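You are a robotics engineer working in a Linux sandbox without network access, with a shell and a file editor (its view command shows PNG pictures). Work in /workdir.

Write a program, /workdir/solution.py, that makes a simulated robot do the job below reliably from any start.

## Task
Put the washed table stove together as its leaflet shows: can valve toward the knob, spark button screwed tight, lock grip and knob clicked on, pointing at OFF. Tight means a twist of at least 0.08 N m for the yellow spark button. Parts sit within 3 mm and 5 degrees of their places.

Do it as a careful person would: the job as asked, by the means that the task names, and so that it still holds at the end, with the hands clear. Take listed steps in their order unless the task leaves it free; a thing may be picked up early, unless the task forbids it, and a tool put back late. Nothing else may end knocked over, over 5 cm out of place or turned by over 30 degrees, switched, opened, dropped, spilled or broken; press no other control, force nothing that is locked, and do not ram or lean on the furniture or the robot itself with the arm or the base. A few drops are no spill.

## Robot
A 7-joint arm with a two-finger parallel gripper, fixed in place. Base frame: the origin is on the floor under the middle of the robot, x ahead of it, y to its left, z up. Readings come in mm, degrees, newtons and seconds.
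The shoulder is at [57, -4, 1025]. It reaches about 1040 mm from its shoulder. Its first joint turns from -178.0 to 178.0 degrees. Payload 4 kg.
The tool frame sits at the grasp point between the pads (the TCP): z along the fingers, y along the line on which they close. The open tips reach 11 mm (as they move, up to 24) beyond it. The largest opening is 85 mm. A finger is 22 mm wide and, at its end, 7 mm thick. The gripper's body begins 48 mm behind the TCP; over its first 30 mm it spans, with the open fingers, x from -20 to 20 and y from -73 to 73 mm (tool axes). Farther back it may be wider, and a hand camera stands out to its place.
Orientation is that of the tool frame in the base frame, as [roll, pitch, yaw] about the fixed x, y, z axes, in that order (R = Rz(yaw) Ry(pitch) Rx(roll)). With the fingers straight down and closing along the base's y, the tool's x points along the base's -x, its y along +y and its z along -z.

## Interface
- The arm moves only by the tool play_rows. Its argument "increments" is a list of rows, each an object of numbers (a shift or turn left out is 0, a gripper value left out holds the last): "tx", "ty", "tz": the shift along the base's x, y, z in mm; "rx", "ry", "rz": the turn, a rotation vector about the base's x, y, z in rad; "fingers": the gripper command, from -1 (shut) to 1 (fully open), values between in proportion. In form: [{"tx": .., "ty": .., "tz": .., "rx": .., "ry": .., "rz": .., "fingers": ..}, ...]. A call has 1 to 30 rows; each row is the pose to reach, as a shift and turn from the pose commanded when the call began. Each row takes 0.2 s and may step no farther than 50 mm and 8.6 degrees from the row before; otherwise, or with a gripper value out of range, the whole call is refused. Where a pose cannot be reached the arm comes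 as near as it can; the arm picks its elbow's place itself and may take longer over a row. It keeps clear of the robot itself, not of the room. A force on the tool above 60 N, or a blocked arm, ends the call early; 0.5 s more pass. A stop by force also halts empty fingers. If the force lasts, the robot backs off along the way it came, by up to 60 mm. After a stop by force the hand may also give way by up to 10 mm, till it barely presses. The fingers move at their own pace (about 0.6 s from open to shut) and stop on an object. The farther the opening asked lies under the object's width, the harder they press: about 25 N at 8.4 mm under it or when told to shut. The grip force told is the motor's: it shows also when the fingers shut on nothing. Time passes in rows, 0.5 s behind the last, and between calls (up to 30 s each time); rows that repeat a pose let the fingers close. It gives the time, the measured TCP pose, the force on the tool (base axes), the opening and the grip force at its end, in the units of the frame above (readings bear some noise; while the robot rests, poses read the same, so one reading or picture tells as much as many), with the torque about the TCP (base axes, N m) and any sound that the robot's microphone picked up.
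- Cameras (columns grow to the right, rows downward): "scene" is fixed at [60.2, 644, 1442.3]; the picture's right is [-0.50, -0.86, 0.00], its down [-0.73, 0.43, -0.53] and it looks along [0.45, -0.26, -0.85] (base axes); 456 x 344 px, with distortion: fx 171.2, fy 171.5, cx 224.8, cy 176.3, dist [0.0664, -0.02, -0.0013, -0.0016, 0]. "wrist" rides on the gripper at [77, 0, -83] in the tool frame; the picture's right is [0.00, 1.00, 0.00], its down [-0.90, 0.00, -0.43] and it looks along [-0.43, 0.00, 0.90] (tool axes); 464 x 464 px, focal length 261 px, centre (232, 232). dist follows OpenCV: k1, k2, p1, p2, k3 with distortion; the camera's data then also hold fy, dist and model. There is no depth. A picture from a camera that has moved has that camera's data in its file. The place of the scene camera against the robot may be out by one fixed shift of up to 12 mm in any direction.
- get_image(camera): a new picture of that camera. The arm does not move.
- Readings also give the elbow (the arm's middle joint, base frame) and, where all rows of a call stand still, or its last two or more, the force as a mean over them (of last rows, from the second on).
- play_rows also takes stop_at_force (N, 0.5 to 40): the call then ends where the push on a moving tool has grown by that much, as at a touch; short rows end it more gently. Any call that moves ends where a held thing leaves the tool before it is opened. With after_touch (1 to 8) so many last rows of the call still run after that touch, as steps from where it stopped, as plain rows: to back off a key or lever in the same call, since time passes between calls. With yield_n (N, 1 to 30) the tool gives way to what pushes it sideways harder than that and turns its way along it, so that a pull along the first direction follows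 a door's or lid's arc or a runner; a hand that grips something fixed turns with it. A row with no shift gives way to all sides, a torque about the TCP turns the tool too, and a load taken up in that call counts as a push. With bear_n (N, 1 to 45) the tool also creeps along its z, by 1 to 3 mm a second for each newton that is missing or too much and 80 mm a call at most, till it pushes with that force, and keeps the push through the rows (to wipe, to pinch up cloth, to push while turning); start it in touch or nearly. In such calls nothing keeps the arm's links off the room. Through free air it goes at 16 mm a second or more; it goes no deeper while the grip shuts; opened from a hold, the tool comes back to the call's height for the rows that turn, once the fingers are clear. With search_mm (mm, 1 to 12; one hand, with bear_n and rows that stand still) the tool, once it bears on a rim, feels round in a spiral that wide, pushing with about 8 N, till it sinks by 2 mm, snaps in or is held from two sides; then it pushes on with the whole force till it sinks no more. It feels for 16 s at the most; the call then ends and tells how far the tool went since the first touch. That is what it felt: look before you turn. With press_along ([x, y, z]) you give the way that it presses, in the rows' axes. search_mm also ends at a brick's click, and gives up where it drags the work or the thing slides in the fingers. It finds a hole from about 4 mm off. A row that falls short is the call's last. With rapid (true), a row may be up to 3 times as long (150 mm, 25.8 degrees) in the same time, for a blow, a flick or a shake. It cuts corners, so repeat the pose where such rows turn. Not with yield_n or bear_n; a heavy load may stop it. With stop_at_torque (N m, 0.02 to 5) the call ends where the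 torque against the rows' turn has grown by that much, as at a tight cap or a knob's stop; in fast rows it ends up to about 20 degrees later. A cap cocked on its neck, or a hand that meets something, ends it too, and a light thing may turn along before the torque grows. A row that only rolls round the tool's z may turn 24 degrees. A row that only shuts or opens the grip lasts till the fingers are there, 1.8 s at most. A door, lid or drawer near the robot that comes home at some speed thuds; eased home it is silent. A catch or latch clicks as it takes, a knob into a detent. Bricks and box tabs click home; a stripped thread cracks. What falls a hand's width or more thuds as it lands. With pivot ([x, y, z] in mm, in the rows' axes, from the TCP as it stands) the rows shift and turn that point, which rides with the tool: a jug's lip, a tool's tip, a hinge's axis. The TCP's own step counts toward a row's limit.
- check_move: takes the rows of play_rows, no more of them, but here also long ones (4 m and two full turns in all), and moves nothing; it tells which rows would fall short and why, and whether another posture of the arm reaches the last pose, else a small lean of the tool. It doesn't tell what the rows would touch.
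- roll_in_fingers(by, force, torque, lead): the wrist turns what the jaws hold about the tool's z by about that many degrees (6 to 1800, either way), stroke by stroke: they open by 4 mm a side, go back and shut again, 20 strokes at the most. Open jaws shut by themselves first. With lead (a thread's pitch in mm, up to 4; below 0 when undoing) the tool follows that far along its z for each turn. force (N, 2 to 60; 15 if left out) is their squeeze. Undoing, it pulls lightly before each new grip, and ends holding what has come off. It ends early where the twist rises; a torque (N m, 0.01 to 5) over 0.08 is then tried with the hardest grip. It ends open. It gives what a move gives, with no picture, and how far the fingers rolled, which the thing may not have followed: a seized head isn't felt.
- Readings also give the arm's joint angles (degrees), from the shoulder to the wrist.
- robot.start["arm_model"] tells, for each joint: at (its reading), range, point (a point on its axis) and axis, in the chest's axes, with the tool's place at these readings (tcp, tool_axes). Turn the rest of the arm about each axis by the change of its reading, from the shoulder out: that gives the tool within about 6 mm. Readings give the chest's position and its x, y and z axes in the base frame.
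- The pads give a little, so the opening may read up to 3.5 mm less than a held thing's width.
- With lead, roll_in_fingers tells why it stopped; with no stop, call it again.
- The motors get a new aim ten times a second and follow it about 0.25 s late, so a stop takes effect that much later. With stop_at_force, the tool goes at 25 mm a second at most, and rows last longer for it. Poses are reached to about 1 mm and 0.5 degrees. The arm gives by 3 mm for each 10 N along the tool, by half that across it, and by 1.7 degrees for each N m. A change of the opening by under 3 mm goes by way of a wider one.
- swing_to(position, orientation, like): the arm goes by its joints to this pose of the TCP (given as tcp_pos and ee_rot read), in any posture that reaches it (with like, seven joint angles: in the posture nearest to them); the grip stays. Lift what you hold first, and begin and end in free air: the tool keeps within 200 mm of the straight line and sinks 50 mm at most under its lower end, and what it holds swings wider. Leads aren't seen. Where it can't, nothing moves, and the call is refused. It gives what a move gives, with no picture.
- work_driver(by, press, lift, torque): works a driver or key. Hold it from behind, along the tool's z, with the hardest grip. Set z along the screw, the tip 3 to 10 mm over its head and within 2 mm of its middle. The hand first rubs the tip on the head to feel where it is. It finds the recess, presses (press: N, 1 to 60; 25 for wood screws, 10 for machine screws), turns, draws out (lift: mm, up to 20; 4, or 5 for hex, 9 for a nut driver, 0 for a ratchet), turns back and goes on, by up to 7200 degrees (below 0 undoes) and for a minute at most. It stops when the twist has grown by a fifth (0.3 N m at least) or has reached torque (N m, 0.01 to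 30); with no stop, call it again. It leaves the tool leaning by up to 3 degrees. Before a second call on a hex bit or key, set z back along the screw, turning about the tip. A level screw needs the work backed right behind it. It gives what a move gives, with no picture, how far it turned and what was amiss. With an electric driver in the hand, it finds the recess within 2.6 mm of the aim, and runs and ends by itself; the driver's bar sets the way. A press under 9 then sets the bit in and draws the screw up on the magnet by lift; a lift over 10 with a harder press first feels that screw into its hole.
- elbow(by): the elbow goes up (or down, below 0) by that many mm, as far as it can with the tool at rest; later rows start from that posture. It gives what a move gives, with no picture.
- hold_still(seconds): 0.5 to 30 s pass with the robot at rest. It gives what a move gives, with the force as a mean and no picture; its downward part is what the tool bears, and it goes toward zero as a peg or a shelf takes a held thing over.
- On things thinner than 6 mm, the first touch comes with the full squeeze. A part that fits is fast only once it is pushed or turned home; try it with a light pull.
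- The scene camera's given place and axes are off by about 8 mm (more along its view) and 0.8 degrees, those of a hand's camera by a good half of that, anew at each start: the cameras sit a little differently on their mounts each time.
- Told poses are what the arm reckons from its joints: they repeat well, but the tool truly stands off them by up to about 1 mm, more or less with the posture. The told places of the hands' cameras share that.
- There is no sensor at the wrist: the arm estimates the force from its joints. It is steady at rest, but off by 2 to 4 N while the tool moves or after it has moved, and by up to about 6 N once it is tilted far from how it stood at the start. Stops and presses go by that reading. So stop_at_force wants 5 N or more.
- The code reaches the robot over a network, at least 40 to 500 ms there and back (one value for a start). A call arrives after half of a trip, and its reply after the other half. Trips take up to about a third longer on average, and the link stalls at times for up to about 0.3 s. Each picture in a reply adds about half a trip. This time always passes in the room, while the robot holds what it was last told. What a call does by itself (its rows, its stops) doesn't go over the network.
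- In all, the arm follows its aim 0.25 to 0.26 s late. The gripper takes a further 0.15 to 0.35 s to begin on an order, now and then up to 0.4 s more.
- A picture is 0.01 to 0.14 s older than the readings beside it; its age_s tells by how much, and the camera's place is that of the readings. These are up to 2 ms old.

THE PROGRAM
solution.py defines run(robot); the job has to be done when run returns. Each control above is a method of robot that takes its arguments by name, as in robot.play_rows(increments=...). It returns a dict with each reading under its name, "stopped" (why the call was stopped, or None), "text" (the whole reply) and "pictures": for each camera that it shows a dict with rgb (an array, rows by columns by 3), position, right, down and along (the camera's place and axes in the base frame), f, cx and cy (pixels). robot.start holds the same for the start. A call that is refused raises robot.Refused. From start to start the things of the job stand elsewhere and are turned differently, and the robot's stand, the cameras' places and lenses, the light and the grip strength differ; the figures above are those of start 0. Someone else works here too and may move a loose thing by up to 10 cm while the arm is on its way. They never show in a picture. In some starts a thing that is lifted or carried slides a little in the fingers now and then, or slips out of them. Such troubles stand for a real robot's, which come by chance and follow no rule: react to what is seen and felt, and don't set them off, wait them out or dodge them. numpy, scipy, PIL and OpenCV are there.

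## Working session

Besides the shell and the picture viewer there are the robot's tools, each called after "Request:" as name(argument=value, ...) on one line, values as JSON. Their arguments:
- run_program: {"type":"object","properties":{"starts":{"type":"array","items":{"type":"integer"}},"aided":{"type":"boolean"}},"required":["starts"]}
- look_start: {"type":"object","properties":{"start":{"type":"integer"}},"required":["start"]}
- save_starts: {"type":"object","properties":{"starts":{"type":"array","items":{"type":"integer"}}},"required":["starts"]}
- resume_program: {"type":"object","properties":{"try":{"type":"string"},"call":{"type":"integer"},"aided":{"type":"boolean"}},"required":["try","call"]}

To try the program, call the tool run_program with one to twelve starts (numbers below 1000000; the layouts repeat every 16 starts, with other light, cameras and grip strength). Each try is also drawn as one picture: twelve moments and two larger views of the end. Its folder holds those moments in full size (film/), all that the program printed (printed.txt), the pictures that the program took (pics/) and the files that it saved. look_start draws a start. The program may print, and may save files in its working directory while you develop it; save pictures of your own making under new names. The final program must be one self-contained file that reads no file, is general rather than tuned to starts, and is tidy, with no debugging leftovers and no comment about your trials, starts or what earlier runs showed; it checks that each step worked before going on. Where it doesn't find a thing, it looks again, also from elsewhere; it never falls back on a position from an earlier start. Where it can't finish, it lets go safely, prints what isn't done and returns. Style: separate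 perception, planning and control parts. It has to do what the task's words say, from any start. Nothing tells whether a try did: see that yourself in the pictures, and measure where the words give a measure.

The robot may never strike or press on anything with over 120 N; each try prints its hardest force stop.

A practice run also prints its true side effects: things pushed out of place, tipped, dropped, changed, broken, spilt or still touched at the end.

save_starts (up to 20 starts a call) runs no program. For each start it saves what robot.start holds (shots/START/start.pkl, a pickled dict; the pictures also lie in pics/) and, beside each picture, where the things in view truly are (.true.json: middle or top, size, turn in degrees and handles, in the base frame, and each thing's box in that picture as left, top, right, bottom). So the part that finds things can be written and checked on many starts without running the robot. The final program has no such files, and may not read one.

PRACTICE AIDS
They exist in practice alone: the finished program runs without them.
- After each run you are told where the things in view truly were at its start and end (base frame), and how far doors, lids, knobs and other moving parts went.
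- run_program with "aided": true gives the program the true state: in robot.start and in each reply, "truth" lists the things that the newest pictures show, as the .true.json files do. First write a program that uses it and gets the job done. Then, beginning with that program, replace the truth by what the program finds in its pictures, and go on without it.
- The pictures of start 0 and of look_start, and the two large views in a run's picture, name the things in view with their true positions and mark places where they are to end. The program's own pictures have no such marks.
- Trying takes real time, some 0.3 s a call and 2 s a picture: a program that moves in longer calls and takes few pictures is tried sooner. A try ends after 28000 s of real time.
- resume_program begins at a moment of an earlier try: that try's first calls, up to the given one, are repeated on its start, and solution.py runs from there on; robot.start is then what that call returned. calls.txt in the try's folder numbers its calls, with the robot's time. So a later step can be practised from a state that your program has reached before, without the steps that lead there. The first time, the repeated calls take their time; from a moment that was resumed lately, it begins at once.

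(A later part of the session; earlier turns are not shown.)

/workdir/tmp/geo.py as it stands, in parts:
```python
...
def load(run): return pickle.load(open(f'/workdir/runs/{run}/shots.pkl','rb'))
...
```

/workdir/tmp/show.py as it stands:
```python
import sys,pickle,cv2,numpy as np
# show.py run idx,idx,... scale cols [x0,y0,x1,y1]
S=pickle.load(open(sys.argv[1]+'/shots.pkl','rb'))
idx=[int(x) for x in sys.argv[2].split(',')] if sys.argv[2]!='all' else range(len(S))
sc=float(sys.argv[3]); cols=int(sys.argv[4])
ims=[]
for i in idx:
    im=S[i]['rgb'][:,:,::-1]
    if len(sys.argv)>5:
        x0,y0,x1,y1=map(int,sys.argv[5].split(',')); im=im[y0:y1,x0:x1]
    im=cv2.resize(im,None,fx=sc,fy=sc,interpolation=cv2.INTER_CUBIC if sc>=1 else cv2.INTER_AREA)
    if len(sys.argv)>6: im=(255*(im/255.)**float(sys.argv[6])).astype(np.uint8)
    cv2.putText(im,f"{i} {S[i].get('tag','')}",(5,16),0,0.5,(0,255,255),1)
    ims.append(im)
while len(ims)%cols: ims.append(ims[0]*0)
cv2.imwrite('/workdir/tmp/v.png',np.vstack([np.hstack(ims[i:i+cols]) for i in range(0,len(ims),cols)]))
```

Request:
run_program(starts=[9,10,11,12,13,14,15], aided=true)

```text
start 9: the program ran to its end; ended at 44 s after 22 calls; force stops 0; side effects: none; picture: runs/008_start9/film.png
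truly, at the start (base frame, mm): red stove case middle [333.0, 548.0, 777.0], turned -40.0 degrees; steel drip pan middle [173.0, 771.0, 749.0], turned -51.0 degrees; grey burner head middle [-57.0, 607.0, 757.0], turned 119.0 degrees; brass burner cap middle [128.0, 476.0, 748.0], turned -103.0 degrees; black wind ring middle [59.0, 547.0, 753.0], turned -43.0 degrees; pot support middle [317.0, 329.0, 764.0], turned -9.0 degrees; pot support middle [174.0, 405.0, 764.0], turned 90.0 degrees; pot support middle [265.0, 263.0, 764.0], turned 120.0 degrees; pot support middle [478.0, 214.0, 764.0], turned -32.0 degrees; grey can cradle middle [516.0, 414.0, 754.0], turned -36.0 degrees; orange gas can middle [417.0, 276.0, 805.0], turned -60.0 degrees; black can cover middle [598.0, 322.0, 762.0], turned -45.0 degrees; green battery middle [457.0, 84.0, 765.0], turned 36.0 degrees; gas knob middle [372.0, 201.0, 749.0], turned -78.0 degrees; blue lock grip middle [709.0, 324.0, 752.0], turned -86.0 degrees; yellow spark button middle [483.0, 125.0, 753.0], turned -17.0 degrees
truly, at the end (base frame, mm): red stove case middle [333.0, 548.0, 777.0], turned -40.0 degrees; steel drip pan middle [173.0, 771.0, 749.0], turned -51.0 degrees; grey burner head middle [-57.0, 607.0, 757.0], turned 119.0 degrees; brass burner cap middle [128.0, 476.0, 748.0], turned -103.0 degrees; black wind ring middle [59.0, 547.0, 753.0], turned -43.0 degrees; pot support middle [317.0, 329.0, 764.0], turned -9.0 degrees; pot support middle [174.0, 405.0, 764.0], turned 90.0 degrees; pot support middle [478.0, 214.0, 764.0], turned -32.0 degrees; grey can cradle middle [516.0, 414.0, 754.0], turned -36.0 degrees; orange gas can middle [417.0, 276.0, 805.0], turned -60.0 degrees; black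 can cover middle [598.0, 322.0, 762.0], turned -45.0 degrees; green battery middle [457.0, 84.0, 765.0], turned 36.0 degrees; gas knob middle [372.0, 201.0, 749.0], turned -78.0 degrees; blue lock grip middle [709.0, 324.0, 752.0], turned -86.0 degrees; yellow spark button middle [483.0, 125.0, 753.0], turned -17.0 degrees; stove leaflet middle [527.0, 764.0, 873.0], turned -40.0 degrees
[68. 22.  0. 92. -0. 40.  0.] [68. 22. -0. 92.  1. 41. -0.] 0.0 [0.2 0.1 0.4] [-0.2 -0.1 -0.1] None 8.2
[89. 40.  0. 62. -0. 53.  0.] [85. 40. -7. 62.  5. 53. -3.] 0.0 [-0.5 -0.4 -0.8] [0.2 0.2 0.3] None 11.4
[100.  22.   0.  93.  -0.  40.   0.] [ 93.  22. -10.  93.   6.  40.  -5.] 0.0 [0.6 0.2 0.3] [ 0.1  0.  -0.2] None 14.1
[ 76.  -0.   0. 121.  -0.  34.   0.] [ 74.   0.  -2. 121.  -0.  34.   1.] 0.0 [-0.3 -0.7  0.1] [-0.4  0.2 -0.1] None 17.1
[ 38.  -5.   0. 126.  -0.  34.   0.] [ 54.  -6.  15. 126.   3.  34.  -3.] 0.0 [0.3 0.9 0.4] [ 0.3 -0.  -0. ] None 20.2
[ 10.  10.   0. 110.  -0.  35.   0.] [ 40.  10.  37. 111. -13.  36.  14.] 0.0 [ 0.3 -0.7 -0.5] [-0.3  0.1  0.2] None 23.3
[20. 29.  0. 81. -0. 45.  0.] [ 37.  30.  27.  82. -21.  47.  16.] 0.0 [-0.1  1.1  0.1] [ 0.1 -0.1 -0.1] None 26.0
[42. 19.  0. 97. -0. 39.  0.] [ 59.  19.  22.  98. -14.  40.  12.] 0.0 [-0.8 -0.4  0.7] [-0.2  0.2  0.1] None 29.1
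[63. 44.  0. 67.  0. 69. 99.] [60. 44. -7. 67.  5. 69. 95.] 0.0 [-0.3  0.  -0.6] [ 0.2  0.2 -0.2] None 33.7
[58. 42.  0. 72.  0. 66.  0.] [ 68.  43.  19.  72. -14.  67.  10.] 0.0 [ 0.9  0.1 -0.3] [ 0.2 -0.   0.1] None 38.4
[ 65.  45.   0.  64.  -0.  70. -99.] [ 82.  49.  39.  66. -30.  75. -80.] 0.0 [-0.6 -0.5 -0.3] [0.1 0.2 0.1] None 43.1

start 10: the program ran to its end; ended at 43 s after 22 calls; force stops 0; side effects: none; picture: runs/008_start10/film.png
truly, at the start (base frame, mm): red stove case middle [409.0, 402.0, 777.0], turned -45.0 degrees; steel drip pan middle [173.0, 638.0, 749.0], turned 39.0 degrees; grey burner head middle [43.0, 533.0, 762.0], turned -20.0 degrees; brass burner cap middle [192.0, 368.0, 748.0], turned -46.0 degrees; black wind ring middle [132.0, 448.0, 753.0], turned -47.0 degrees; pot support middle [118.0, 358.0, 764.0], turned -44.0 degrees; pot support middle [323.0, 229.0, 764.0], turned -124.0 degrees; pot support middle [360.0, 118.0, 764.0], turned -173.0 degrees; pot support middle [227.0, 291.0, 764.0], turned -90.0 degrees; grey can cradle middle [642.0, 297.0, 754.0], turned -51.0 degrees; orange gas can middle [469.0, 111.0, 805.0], turned -61.0 degrees; black can cover middle [713.0, 160.0, 762.0], turned 48.0 degrees; green battery middle [280.0, 182.0, 765.0], turned -37.0 degrees; gas knob middle [418.0, 178.0, 749.0], turned 59.0 degrees; blue lock grip middle [571.0, 140.0, 752.0], turned -4.0 degrees; yellow spark button middle [461.0, 10.0, 753.0], turned 34.0 degrees
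truly, at the end (base frame, mm): red stove case middle [409.0, 402.0, 777.0], turned -45.0 degrees; steel drip pan middle [173.0, 638.0, 749.0], turned 39.0 degrees; grey burner head middle [43.0, 533.0, 762.0], turned -20.0 degrees; brass burner cap middle [192.0, 368.0, 748.0], turned -46.0 degrees; black wind ring middle [132.0, 448.0, 753.0], turned -47.0 degrees; pot support middle [118.0, 358.0, 764.0], turned -44.0 degrees; pot support middle [323.0, 229.0, 764.0], turned -124.0 degrees; pot support middle [360.0, 118.0, 764.0], turned -173.0 degrees; pot support middle [227.0, 291.0, 764.0], turned -90.0 degrees; grey can cradle middle [642.0, 297.0, 754.0], turned -51.0 degrees; orange gas can middle [469.0, 111.0, 805.0], turned -61.0 degrees; black can cover middle [713.0, 160.0, 762.0], turned 48.0 degrees; green battery middle [280.0, 182.0, 765.0], turned -37.0 degrees; gas knob middle [418.0, 178.0, 749.0], turned 59.0 degrees; blue lock grip middle [571.0, 140.0, 752.0], turned -4.0 degrees; yellow spark button middle [461.0, 10.0, 753.0], turned 34.0 degrees
[ 55.  11.   0. 108.  -0.  36.   0.] [ 54.  11.  -1. 108.   0.  36.   0.] 0.0 [-0.4 -0.3 -0. ] [ 0.1 -0.1  0.1] None 6.8
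[80. 24.  0. 89. -0. 42.  0.] [ 73.  25. -10.  89.   7.  42.  -6.] 0.0 [ 0.2  0.1 -0.4] [-0.2  0.   0.1] None 9.8
[ 93.   7.   0. 114.  -0.  34.   0.] [ 76.   7. -19. 114.   5.  34.  -5.] 0.0 [0.1 0.1 0.4] [ 0.3  0.1 -0.4] None 12.3
[ 60. -15.   0. 133.  -0.  37.   0.] [ 62. -14.   1. 133.   0.  37.   0.] 0.0 [-0.5 -0.4 -0.1] [-0.3  0.2  0.1] None 15.1
[ 15.  -9.   0. 129.  -0.  35.   0.] [ 37. -10.  19. 130.   8.  35.  -8.] 0.0 [ 1.2 -0.4 -0.1] [ 0.  -0.4  0.3] None 17.9
[ -8.  14.   0. 105.  -0.  36.   0.] [ 22.  16.  38. 105. -18.  39.  17.] 0.0 [-0.6  1.1 -0. ] [ 0.1  0.4 -0.3] None 20.8
[ 5. 30.  0. 79. -0. 45.  0.] [ 23.  32.  31.  80. -24.  48.  18.] 0.0 [0.5 0.2 0.1] [-0.1 -0.2  0.2] None 23.2
[ 25.  14.   0. 104.  -0.  37.   0.] [ 46.  15.  26. 105. -12.  38.  11.] 0.0 [-0.5 -0.1 -0. ] [-0.   0.1 -0.4] None 26.0
[49. 34.  0. 86.  0. 60. 98.] [46. 34. -5. 85.  3. 60. 96.] 0.0 [-0.   0.1 -0.1] [-0.3 -0.1  0.1] None 33.3
[42. 34.  0. 88. -0. 58. -0.] [ 55.  34.  21.  89. -14.  59.  12.] 0.0 [ 0.1 -0.5  0.1] [ 0.3 -0.  -0.1] None 37.7
[ 50.  35.   0.  85.  -0.  60. -98.] [ 76.  40.  46.  86. -30.  67. -74.] 0.0 [-0.4  0.6 -0.2] [-0.3  0.2  0.1] None 42.2

start 11: the program ran to its end; ended at 41 s after 22 calls; force stops 0; side effects: none; picture: runs/008_start11/film.png
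truly, at the start (base frame, mm): red stove case middle [427.0, 560.0, 777.0], turned -48.0 degrees; steel drip pan middle [270.0, 799.0, 749.0], turned -142.0 degrees; grey burner head middle [30.0, 651.0, 757.0], turned -160.0 degrees; brass burner cap middle [206.0, 506.0, 748.0], turned -19.0 degrees; black wind ring middle [152.0, 621.0, 753.0], turned -151.0 degrees; pot support middle [368.0, 340.0, 764.0], turned 37.0 degrees; pot support middle [315.0, 454.0, 764.0], turned -48.0 degrees; pot support middle [270.0, 414.0, 764.0], turned 117.0 degrees; pot support middle [328.0, 371.0, 764.0], turned -132.0 degrees; grey can cradle middle [638.0, 395.0, 754.0], turned -44.0 degrees; orange gas can middle [528.0, 330.0, 805.0], turned -65.0 degrees; black can cover middle [768.0, 339.0, 762.0], turned 125.0 degrees; green battery middle [638.0, 560.0, 765.0], turned 54.0 degrees; gas knob middle [412.0, 261.0, 749.0], turned 102.0 degrees; blue lock grip middle [574.0, 210.0, 752.0], turned -136.0 degrees; yellow spark button middle [657.0, 214.0, 753.0], turned 125.0 degrees
truly, at the end (base frame, mm): red stove case middle [427.0, 560.0, 777.0], turned -48.0 degrees; steel drip pan middle [270.0, 799.0, 749.0], turned -142.0 degrees; grey burner head middle [30.0, 651.0, 757.0], turned -160.0 degrees; brass burner cap middle [206.0, 506.0, 748.0], turned -19.0 degrees; black wind ring middle [152.0, 621.0, 753.0], turned -151.0 degrees; pot support middle [368.0, 340.0, 764.0], turned 37.0 degrees; pot support middle [315.0, 454.0, 764.0], turned -48.0 degrees; pot support middle [270.0, 414.0, 764.0], turned 117.0 degrees; pot support middle [328.0, 371.0, 764.0], turned -132.0 degrees; grey can cradle middle [638.0, 395.0, 754.0], turned -44.0 degrees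; orange gas can middle [528.0, 330.0, 805.0], turned -65.0 degrees; black can cover middle [768.0, 339.0, 762.0], turned 125.0 degrees; green battery middle [638.0, 560.0, 765.0], turned 54.0 degrees; gas knob middle [412.0, 261.0, 749.0], turned 102.0 degrees; blue lock grip middle [574.0, 210.0, 752.0], turned -136.0 degrees; yellow spark button middle [657.0, 214.0, 753.0], turned 125.0 degrees
[61. 30.  0. 80.  0. 45. -0.] [61. 30. -1. 80.  1. 45. -0.] 0.0 [ 0.1 -0.  -0.3] [ 0.  -0.2  0.2] None 7.5
[80. 50.  0. 43.  0. 62. -0.] [78. 50. -5. 42.  4. 63. -2.] 0.0 [-0.2 -0.   0.3] [-0.2  0.2 -0.2] None 10.5
[90. 29.  0. 82.  0. 44. -0.] [85. 29. -9. 82.  7. 44. -5.] 0.0 [-0.2 -0.2  0.5] [0.1 0.  0.1] None 13.0
[ 69.   8.   0. 113.   0.  35.  -0.] [ 66.   8.  -3. 112.   1.  35.  -1.] 0.0 [ 0.1 -0.2 -0.5] [-0.1 -0.  -0.2] None 16.1
[ 36.   1.   0. 120.   0.  34.  -0.] [ 46.   1.  11. 120.  -1.  34.   2.] 0.0 [ 0.1 -0.2 -0.2] [0.1 0.2 0.2] None 18.9
[  8.  13.   0. 106.   0.  36.  -0.] [ 30.  13.  28. 107. -13.  37.  11.] 0.0 [ 0.2  0.4 -0.3] [ 0.1  0.  -0.4] None 21.6
[17. 34.  0. 73.  0. 48. -0.] [ 29.  34.  22.  74. -18.  49.  13.] 0.0 [-0.4  0.4 -0. ] [ 0.  -0.   0.4] None 24.2
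[38. 25.  0. 88.  0. 42. -0.] [ 50.  25.  18.  89. -12.  42.  10.] 0.0 [0.1 0.  0.3] [-0.  -0.4 -0.2] None 27.0
[57. 53.  0. 49.  0. 78. 99.] [ 53.  53. -10.  49.   9.  78.  94.] 0.0 [ 0.3 -0.2 -0. ] [ 0.  -0.2 -0.1] None 31.3
[52. 51.  0. 55.  0. 74.  0.] [57. 50. 11. 56. -9. 75.  5.] 0.0 [-0.2 -0.3  0.1] [0.1 0.2 0.1] None 35.8
[ 58.  55.   0.  45.  -0.  80. -99.] [ 68.  56.  31.  45. -25.  83. -87.] 0.0 [ 0.5  0.4 -0.2] [-0.3 -0.2  0.1] None 40.1

start 12: the program ran to its end; ended at 38 s after 22 calls; force stops 0; side effects: none; picture: runs/008_start12/film.png
truly, at the start (base frame, mm): red stove case middle [402.0, 563.0, 777.0], turned -47.0 degrees; steel drip pan middle [230.0, 789.0, 749.0], turned -47.0 degrees; grey burner head middle [44.0, 682.0, 762.0], turned -30.0 degrees; brass burner cap middle [182.0, 462.0, 748.0], turned -90.0 degrees; black wind ring middle [153.0, 618.0, 753.0], turned 43.0 degrees; pot support middle [263.0, 437.0, 764.0], turned 5.0 degrees; pot support middle [261.0, 358.0, 764.0], turned -65.0 degrees; pot support middle [481.0, 208.0, 764.0], turned 24.0 degrees; pot support middle [228.0, 510.0, 764.0], turned 144.0 degrees; grey can cradle middle [574.0, 439.0, 754.0], turned -45.0 degrees; orange gas can middle [458.0, 304.0, 805.0], turned 149.0 degrees; black can cover middle [714.0, 332.0, 762.0], turned 31.0 degrees; green battery middle [570.0, 226.0, 765.0], turned 122.0 degrees; gas knob middle [349.0, 274.0, 749.0], turned -148.0 degrees; blue lock grip middle [562.0, 309.0, 752.0], turned -130.0 degrees; yellow spark button middle [635.0, 185.0, 753.0], turned -130.0 degrees
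truly, at the end (base frame, mm): red stove case middle [402.0, 563.0, 777.0], turned -47.0 degrees; steel drip pan middle [230.0, 789.0, 749.0], turned -47.0 degrees; grey burner head middle [44.0, 682.0, 762.0], turned -30.0 degrees; brass burner cap middle [182.0, 462.0, 748.0], turned -90.0 degrees; black wind ring middle [153.0, 618.0, 753.0], turned 43.0 degrees; pot support middle [263.0, 437.0, 764.0], turned 5.0 degrees; pot support middle [261.0, 358.0, 764.0], turned -65.0 degrees; pot support middle [481.0, 208.0, 764.0], turned 24.0 degrees; pot support middle [228.0, 510.0, 764.0], turned 144.0 degrees; grey can cradle middle [574.0, 439.0, 754.0], turned -45.0 degrees; orange gas can middle [458.0, 304.0, 805.0], turned 149.0 degrees; black can cover middle [714.0, 332.0, 762.0], turned 31.0 degrees; green battery middle [570.0, 226.0, 765.0], turned 122.0 degrees; gas knob middle [349.0, 274.0, 749.0], turned -148.0 degrees; blue lock grip middle [562.0, 309.0, 752.0], turned -130.0 degrees; yellow spark button middle [635.0, 185.0, 753.0], turned -130.0 degrees
[63. 28.  0. 83. -0. 44.  0.] [64. 28.  1. 83. -1. 44.  1.] 0.0 [ 0.2 -0.1 -0.1] [ 0.1 -0.3  0.1] None 6.4
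[82. 49.  0. 45. -0. 61.  0.] [80. 49. -4. 44.  3. 62. -1.] 0.0 [-0.2 -0.3  0.3] [-0.4  0.3 -0.1] None 9.2
[93. 28.  0. 83. -0. 44.  0.] [88. 28. -7. 83.  6. 44. -4.] 0.0 [-0.6  0.3 -0.1] [ 0.2 -0.2 -0. ] None 11.8
[ 71.   7.   0. 114.  -0.  34.   0.] [ 69.   7.  -2. 114.  -0.  34.   1.] 0.0 [ 0.8 -0.3 -0.3] [0.3 0.2 0.1] None 14.4
[ 37.  -1.   0. 122.  -0.  34.   0.] [ 50.  -1.  13. 122.   0.  34.   0.] 0.0 [-0.2 -0.1  0.5] [-0.1  0.2  0.1] None 17.1
[  8.  11.   0. 109.  -0.  35.   0.] [ 33.  11.  30. 110. -12.  36.  12.] 0.0 [ 0.5  0.  -0.1] [-0.  -0.  -0.1] None 19.9
[18. 32.  0. 77. -0. 46.  0.] [ 31.  32.  23.  78. -18.  48.  13.] 0.0 [-1.1  1.  -0.6] [-0.3  0.1  0.1] None 22.1
[39. 23.  0. 91. -0. 41.  0.] [ 51.  24.  18.  91. -12.  42.  10.] 0.0 [ 0.4 -0.4  0.4] [-0.  -0.1 -0.1] None 24.8
[59. 51.  0. 53.  0. 76. 99.] [ 54.  52. -11.  52.   9.  77.  94.] 0.0 [ 0.1 -0.1 -0.1] [-0.   0.2 -0.1] None 29.1
[54. 49.  0. 59.  0. 72.  0.] [59. 48. 12. 60. -9. 72.  6.] 0.0 [-0.3  0.2  0.7] [ 0.1 -0.1  0. ] None 33.4
[ 60.  53.   0.  49.  -0.  78. -99.] [ 71.  54.  31.  50. -25.  81. -86.] 0.0 [ 0.2 -0.1 -1.1] [ 0.1 -0.1  0.1] None 37.6

start 13: the program ran to its end; ended at 37 s after 22 calls; force stops 0; side effects: none; picture: runs/008_start13/film.png
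truly, at the start (base frame, mm): red stove case middle [407.0, 624.0, 777.0], turned -39.0 degrees; steel drip pan middle [217.0, 847.0, 749.0], turned -53.0 degrees; grey burner head middle [35.0, 723.0, 757.0], turned 130.0 degrees; brass burner cap middle [165.0, 513.0, 748.0], turned -106.0 degrees; black wind ring middle [124.0, 662.0, 753.0], turned -44.0 degrees; pot support middle [247.0, 544.0, 764.0], turned 17.0 degrees; pot support middle [350.0, 422.0, 764.0], turned 21.0 degrees; pot support middle [269.0, 448.0, 764.0], turned -89.0 degrees; pot support middle [500.0, 217.0, 764.0], turned -85.0 degrees; grey can cradle middle [594.0, 488.0, 754.0], turned -47.0 degrees; orange gas can middle [492.0, 336.0, 805.0], turned -90.0 degrees; black can cover middle [771.0, 456.0, 762.0], turned 79.0 degrees; green battery middle [540.0, 171.0, 765.0], turned 131.0 degrees; gas knob middle [391.0, 353.0, 749.0], turned -28.0 degrees; blue lock grip middle [638.0, 314.0, 752.0], turned 124.0 degrees; yellow spark button middle [424.0, 267.0, 753.0], turned -6.0 degrees
truly, at the end (base frame, mm): red stove case middle [407.0, 624.0, 777.0], turned -39.0 degrees; steel drip pan middle [217.0, 847.0, 749.0], turned -53.0 degrees; grey burner head middle [35.0, 723.0, 757.0], turned 130.0 degrees; brass burner cap middle [165.0, 513.0, 748.0], turned -106.0 degrees; black wind ring middle [124.0, 662.0, 753.0], turned -44.0 degrees; pot support middle [247.0, 544.0, 764.0], turned 17.0 degrees; pot support middle [350.0, 422.0, 764.0], turned 21.0 degrees; pot support middle [269.0, 448.0, 764.0], turned -89.0 degrees; pot support middle [500.0, 217.0, 764.0], turned -85.0 degrees; grey can cradle middle [594.0, 488.0, 754.0], turned -47.0 degrees; orange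 gas can middle [492.0, 336.0, 805.0], turned -90.0 degrees; black can cover middle [771.0, 456.0, 762.0], turned 79.0 degrees; gas knob middle [391.0, 353.0, 749.0], turned -28.0 degrees; yellow spark button middle [424.0, 267.0, 753.0], turned -6.0 degrees; stove leaflet middle [561.0, 854.0, 873.0], turned -53.0 degrees; drying stand middle [80.0, 766.0, 750.0], turned -52.0 degrees
[65. 35.  0. 71.  0. 49. -0.] [64. 35. -2. 71.  1. 49. -1.] 0.0 [ 0.  -0.2  0.1] [ 0.1 -0.2  0.1] None 7.9
[84. 45.  0. 56.  0. 50. -0.] [82. 45. -6. 55.  6. 50. -3.] 0.0 [-0.5  0.3 -0.6] [-0.2  0.  -0.3] None 10.5
[93. 29.  0. 81.  0. 45. -0.] [88. 30. -8. 81.  6. 45. -4.] 0.0 [ 0.7 -0.7  0.5] [-0.1 -0.   0.3] None 12.6
[ 70.  12.   0. 107.   0.  36.  -0.] [ 68.  12.  -2. 107.   1.  36.  -1.] 0.0 [0.2 0.9 0.2] [ 0.2 -0.1 -0.1] None 15.0
[ 40.   9.   0. 111.   0.  35.  -0.] [ 48.   9.   9. 111.  -4.  35.   4.] 0.0 [ 0.2 -0.7 -0.3] [ 0.2  0.4 -0.2] None 17.5
[16. 22.  0. 93.  0. 40. -0.] [ 30.  22.  20.  94. -14.  41.  12.] 0.0 [-0.7 -0.2 -0.2] [-0.1 -0.   0.3] None 19.9
[24. 44.  0. 54.  0. 57. -0.] [ 31.  44.  17.  54. -15.  58.   7.] 0.0 [-0.5  1.  -0.1] [-0.2 -0.2 -0. ] None 22.2
[43. 33.  0. 75.  0. 47. -0.] [ 51.  33.  13.  75. -10.  48.   7.] 0.0 [ 0.1 -0.5  0.9] [-0.1 -0.2 -0.3] None 24.8
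[61. 54.  0. 46.  0. 75. 99.] [ 56.  56. -13.  44.  11.  76.  94.] 0.0 [ 0.6 -0.1 -0.7] [-0.5  0.2  0.2] None 28.8
[56. 60.  0. 36. -0. 84. -0.] [58. 60.  5. 35. -4. 85.  1.] 0.04 [-0.2  0.2  0.1] [-0.4 -0.2 -0. ] None 32.9
[ 62.  56.   0.  42.  -0.  77. -99.] [ 69.  56.  22.  44. -19.  77. -91.] 0.0 [ 0.1  0.4 -0.1] [ 0.4 -0.3  0. ] None 36.9

start 14: the program ran to its end; ended at 39 s after 22 calls; force stops 0; side effects: none; picture: runs/008_start14/film.png
truly, at the start (base frame, mm): red stove case middle [287.0, 587.0, 777.0], turned -47.0 degrees; steel drip pan middle [88.0, 806.0, 749.0], turned -112.0 degrees; grey burner head middle [-120.0, 686.0, 757.0], turned -47.0 degrees; brass burner cap middle [65.0, 492.0, 748.0], turned -56.0 degrees; black wind ring middle [24.0, 592.0, 753.0], turned 57.0 degrees; pot support middle [244.0, 362.0, 764.0], turned -167.0 degrees; pot support middle [141.0, 526.0, 764.0], turned -51.0 degrees; pot support middle [188.0, 465.0, 764.0], turned -60.0 degrees; pot support middle [432.0, 253.0, 764.0], turned 90.0 degrees; grey can cradle middle [496.0, 476.0, 754.0], turned -46.0 degrees; orange gas can middle [384.0, 356.0, 805.0], turned -56.0 degrees; black can cover middle [575.0, 331.0, 762.0], turned 161.0 degrees; green battery middle [374.0, 183.0, 765.0], turned 177.0 degrees; gas knob middle [293.0, 301.0, 749.0], turned -91.0 degrees; blue lock grip middle [457.0, 198.0, 752.0], turned 101.0 degrees; yellow spark button middle [414.0, 154.0, 753.0], turned 164.0 degrees
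truly, at the end (base frame, mm): red stove case middle [287.0, 587.0, 777.0], turned -47.0 degrees; steel drip pan middle [88.0, 806.0, 749.0], turned -112.0 degrees; grey burner head middle [-120.0, 686.0, 757.0], turned -47.0 degrees; brass burner cap middle [65.0, 492.0, 748.0], turned -56.0 degrees; black wind ring middle [24.0, 592.0, 753.0], turned 57.0 degrees; pot support middle [244.0, 362.0, 764.0], turned -167.0 degrees; pot support middle [141.0, 526.0, 764.0], turned -51.0 degrees; pot support middle [188.0, 465.0, 764.0], turned -60.0 degrees; grey can cradle middle [496.0, 476.0, 754.0], turned -46.0 degrees; black can cover middle [575.0, 331.0, 762.0], turned 161.0 degrees; gas knob middle [293.0, 301.0, 749.0], turned -91.0 degrees; yellow spark button middle [414.0, 154.0, 753.0], turned 164.0 degrees; stove leaflet middle [477.0, 794.0, 873.0], turned -44.0 degrees; drying stand middle [-49.0, 707.0, 750.0], turned -45.0 degrees
[74. 26.  0. 87. -0. 42.  0.] [73. 26. -1. 87.  0. 42.  0.] 0.0 [ 0.2 -0.5 -0.5] [ 0.1 -0.   0.1] None 7.7
[90. 52.  0. 39. -0. 65.  0.] [89. 52. -4. 38.  4. 65. -2.] 0.0 [-0.6  0.6 -0.4] [-0.3 -0.1 -0.2] None 10.3
[102.  33.   0.  74.  -0.  48.   0.] [97. 33. -8. 74.  6. 47. -4.] 0.0 [0.6 0.  1.2] [0.2 0.3 0.3] None 12.9
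[ 85.   7.   0. 114.  -0.  34.   0.] [ 76.   7. -11. 114.   4.  34.  -3.] 0.0 [-0.2 -0.5 -0.6] [ 0.2 -0.3 -0.2] None 15.8
[ 51. -10.   0. 130.  -0.  35.   0.] [ 57. -10.   5. 130.   2.  36.  -2.] 0.0 [-0.4  0.   1.2] [ 0.   0.2 -0.1] None 18.4
[ 14.  -3.   0. 124.  -0.  34.   0.] [ 38.  -4.  23. 125.   3.  34.  -3.] 0.0 [ 1.1  0.2 -1.3] [-0.2  0.1  0.4] None 21.0
[23. 19.  0. 98. -0. 39.  0.] [ 39.  19.  21.  98. -13.  39.  11.] 0.0 [-0.3  0.1 -0.3] [ 0.   0.1 -0.4] None 23.2
[ 49.  15.   0. 103.  -0.  37.   0.] [ 57.  15.  11. 104.  -5.  37.   5.] 0.0 [-0.7  0.2  0.8] [-0.  -0.2  0. ] None 25.7
[69. 46.  0. 62.  0. 71. 99.] [ 62.  48. -16.  62.  12.  73.  92.] 0.0 [0.7 0.3 0.1] [-0.2  0.4  0.2] None 30.0
[65. 43.  0. 70.  0. 67.  0.] [69. 43.  8. 70. -6. 67.  4.] 0.0 [-0.7 -0.3 -0.2] [-0.2 -0.1 -0.5] None 34.2
[ 70.  49.   0.  57.  -0.  74. -99.] [ 82.  50.  30.  59. -23.  76. -85.] 0.0 [ 0.2 -0.6 -0.3] [0.2 0.1 0.3] None 38.4

start 15: the program ran to its end; ended at 33 s after 22 calls; force stops 0; side effects: none; picture: runs/008_start15/film.png
truly, at the start (base frame, mm): red stove case middle [451.0, 512.0, 777.0], turned -40.0 degrees; steel drip pan middle [261.0, 733.0, 749.0], turned 46.0 degrees; grey burner head middle [112.0, 682.0, 757.0], turned -27.0 degrees; brass burner cap middle [365.0, 301.0, 748.0], turned 13.0 degrees; black wind ring middle [174.0, 561.0, 753.0], turned 81.0 degrees; pot support middle [86.0, 508.0, 764.0], turned -50.0 degrees; pot support middle [203.0, 441.0, 764.0], turned 0.0 degrees; pot support middle [331.0, 361.0, 764.0], turned -127.0 degrees; pot support middle [497.0, 143.0, 764.0], turned -129.0 degrees; grey can cradle middle [617.0, 373.0, 754.0], turned -45.0 degrees; orange gas can middle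 [498.0, 259.0, 805.0], turned 31.0 degrees; black can cover middle [680.0, 235.0, 762.0], turned -159.0 degrees; green battery middle [580.0, 132.0, 765.0], turned 137.0 degrees; gas knob middle [441.0, 168.0, 749.0], turned -124.0 degrees; blue lock grip middle [590.0, 175.0, 752.0], turned 29.0 degrees; yellow spark button middle [588.0, 61.0, 753.0], turned -126.0 degrees
truly, at the end (base frame, mm): red stove case middle [451.0, 512.0, 777.0], turned -40.0 degrees; steel drip pan middle [261.0, 733.0, 749.0], turned 46.0 degrees; grey burner head middle [112.0, 682.0, 757.0], turned -27.0 degrees; brass burner cap middle [365.0, 301.0, 748.0], turned 13.0 degrees; black wind ring middle [174.0, 561.0, 753.0], turned 81.0 degrees; pot support middle [86.0, 508.0, 764.0], turned -50.0 degrees; pot support middle [203.0, 441.0, 764.0], turned 0.0 degrees; pot support middle [331.0, 361.0, 764.0], turned -127.0 degrees; grey can cradle middle [617.0, 373.0, 754.0], turned -45.0 degrees; black can cover middle [680.0, 235.0, 762.0], turned -159.0 degrees; stove leaflet middle [572.0, 771.0, 873.0], turned -38.0 degrees; drying stand middle [86.0, 631.0, 750.0], turned -46.0 degrees
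[57. 25.  0. 88. -0. 42.  0.] [56. 25. -1. 88.  0. 42.  0.] 0.0 [ 0.4 -0.3 -0.2] [-0.1  0.1  0. ] None 5.6
[79. 36.  0. 69. -0. 50.  0.] [76. 36. -7. 69.  6. 50. -4.] 0.0 [-0.5  0.2  0. ] [ 0.2 -0.1 -0.2] None 8.0
[ 89.  16.   0. 102.  -0.  37.   0.] [ 79.  17. -12. 101.   6.  38.  -5.] 0.0 [-0.  -0.3  0.4] [-0.1  0.   0.1] None 9.9
[ 60.   1.   0. 120.  -0.  34.   0.] [ 58.   1.  -2. 120.  -1.  34.   2.] 0.0 [ 0.6 -0.3 -0.7] [0.3 0.1 0.1] None 12.2
[ 26.   6.   0. 115.  -0.  34.   0.] [ 39.   5.  14. 115.  -3.  34.   3.] 0.0 [-0.4 -0.2  0.3] [-0.2  0.   0. ] None 14.6
[ 4. 24.  0. 90. -0. 41.  0.] [ 21.  24.  24.  91. -17.  42.  14.] 0.0 [-0.   0.6 -0.1] [ 0.1  0.  -0.1] None 16.8
[15. 44.  0. 55. -0. 57.  0.] [ 24.  44.  22.  55. -20.  58.  10.] 0.0 [-0.4  0.6  0.4] [ 0.2  0.1 -0.1] None 18.9
[33. 28.  0. 83. -0. 44.  0.] [ 44.  28.  18.  84. -14.  45.  11.] 0.0 [ 0.2 -0.3  0. ] [-0.4 -0.2  0.2] None 21.1
[52. 49.  0. 56.  0. 75. 99.] [ 48.  50. -10.  55.   8.  76.  94.] 0.0 [-0.1 -0.2 -0.1] [-0.3  0.3 -0.1] None 25.0
[47. 48.  0. 59.  0. 72.  0.] [ 53.  49.  13.  60. -10.  73.   6.] 0.0 [-0.2  0.2 -0.2] [-0.1  0.1 -0. ] None 28.9
[ 53.  49.   0.  56.  -0.  75. -99.] [ 67.  52.  34.  57. -26.  78. -84.] 0.0 [ 0.7 -0.1  0.8] [-0.1 -0.1  0. ] None 32.7
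```

```bash
cd /workdir; python3 tmp/show.py runs/007_start2 all 1 4
```

```text
(no output)
```

View /workdir/tmp/v.png

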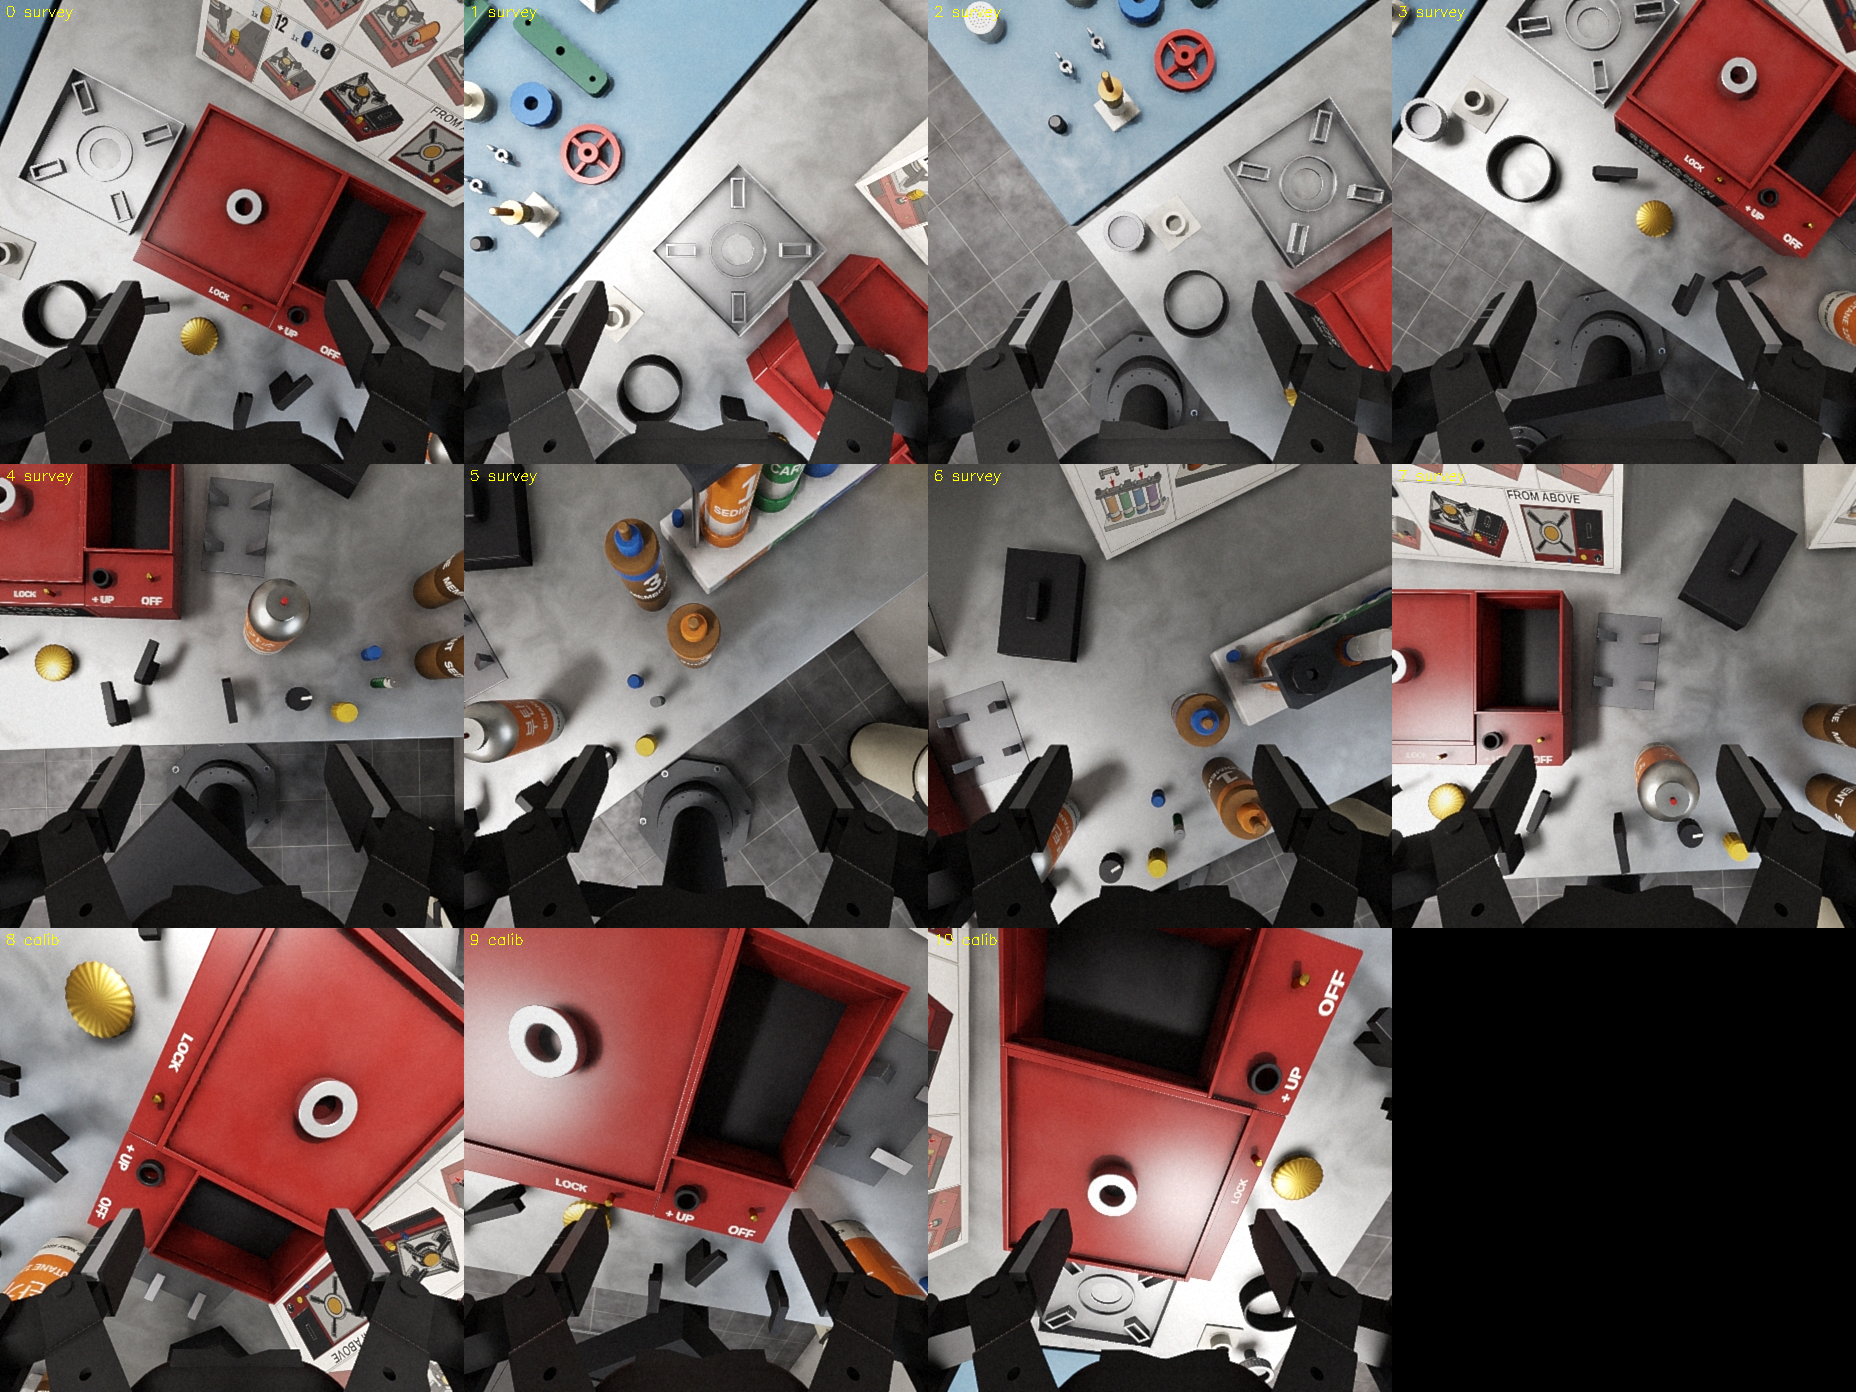

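```bash
cd /workdir && python3 - <<'E'
import pickle
S=pickle.load(open('runs/007_start2/shots.pkl','rb'))
seen={}
for s in S:
    for t in s['truth']: seen[t['name']]=t
for t in seen.values(): print(t)
import cv2,numpy as np,glob
ims=[]
for n in range(16):
    S=pickle.load(open(glob.glob(f'runs/00[678]_start{n}/shots.pkl')[0],'rb'))
    im=S[4]['rgb'][:,:,::-1].copy(); cv2.putText(im,str(n),(5,20),0,.7,(0,255,255),2); ims.append(im[:380])
cv2.imwrite('tmp/v.png',np.vstack([np.hstack(ims[i:i+4]) for i in range(0,16,4)]))
E
```

```text
{'name': 'red stove case', 'centre': [341.0, 558.0, 777.0], 'size': [290.0, 210.0, 74.0], 'yaw': -48.0, 'tilt': 0, 'foot_top_z': [740.0, 814.0]}
{'name': 'steel drip pan', 'centre': [166.0, 752.0, 749.0], 'size': [172.0, 172.0, 18.0], 'yaw': -49.0, 'tilt': 0, 'foot_top_z': [740.0, 758.0]}
{'name': 'grey burner head', 'centre': [-78.0, 651.0, 757.0], 'size': [54.0, 54.0, 34.0], 'yaw': 98.0, 'tilt': 0, 'foot_top_z': [740.0, 774.0]}
{'name': 'brass burner cap', 'centre': [196.0, 465.0, 748.0], 'size': [52.0, 52.0, 16.0], 'yaw': -31.0, 'tilt': 0, 'foot_top_z': [740.0, 756.0]}
{'name': 'black wind ring', 'centre': [30.0, 566.0, 753.0], 'size': [88.0, 88.0, 26.0], 'yaw': -176.0, 'tilt': 0, 'foot_top_z': [740.0, 766.0]}
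{'name': 'pot support', 'centre': [325.0, 254.0, 764.0], 'size': [58.0, 12.0, 48.0], 'yaw': 53.0, 'tilt': 0, 'foot_top_z': [740.0, 788.0]}
{'name': 'grey can cradle', 'centre': [509.0, 413.0, 754.0], 'size': [90.0, 132.0, 28.0], 'yaw': -53.0, 'tilt': 0, 'foot_top_z': [740.0, 767.0]}
{'name': 'orange gas can', 'centre': [430.0, 282.0, 805.0], 'size': [65.0, 65.0, 130.0], 'yaw': -103.0, 'tilt': 0, 'foot_top_z': [740.0, 870.0]}
{'name': 'black can cover', 'centre': [704.0, 389.0, 762.0], 'size': [97.0, 140.0, 45.0], 'yaw': -77.0, 'tilt': 0, 'foot_top_z': [740.0, 785.0]}
{'name': 'gas knob', 'centre': [392.0, 185.0, 749.0], 'size': [34.0, 34.0, 19.0], 'yaw': 52.0, 'tilt': 0, 'foot_top_z': [740.0, 759.0]}
{'name': 'yellow spark button', 'centre': [422.0, 127.0, 753.0], 'size': [28.0, 28.0, 27.0], 'yaw': 123.0, 'tilt': 0, 'foot_top_z': [740.0, 767.0]}
{'name': 'stove leaflet', 'centre': [540.0, 726.0, 873.0], 'size': [420.0, 193.0, 265.0], 'yaw': -52.0, 'tilt': 0, 'foot_top_z': [740.0, 1005.0]}
{'name': 'drying stand', 'centre': [-14.0, 672.0, 750.0], 'size': [60.0, 60.0, 20.0], 'yaw': -45.0, 'tilt': 0, 'foot_top_z': [740.0, 760.0]}
{'name': 'bronze spindle', 'centre': [-115.0, 822.0, 785.0], 'size': [30.0, 30.0, 78.0], 'yaw': -45.0, 'tilt': 0, 'foot_top_z': [746.0, 824.0]}
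{'name': 'green battery', 'centre': [484.0, 119.0, 765.0], 'size': [14.0, 14.0, 50.0], 'yaw': 98.0, 'tilt': 0, 'foot_top_z': [740.0, 790.0]}
{'name': 'blue lock grip', 'centre': [506.0, 155.0, 752.0], 'size': [20.0, 20.0, 25.0], 'yaw': -152.0, 'tilt': 0, 'foot_top_z': [740.0, 765.0]}
{'name': 'stained membrane filter', 'centre': [633.0, 152.0, 816.0], 'size': [52.0, 52.0, 152.0], 'yaw': -45.0, 'tilt': 0, 'foot_top_z': [740.0, 892.0]}
{'name': 'stained sediment filter', 'centre': [562.0, 81.0, 816.0], 'size': [52.0, 52.0, 152.0], 'yaw': -45.0, 'tilt': 0, 'foot_top_z': [740.0, 892.0]}
```

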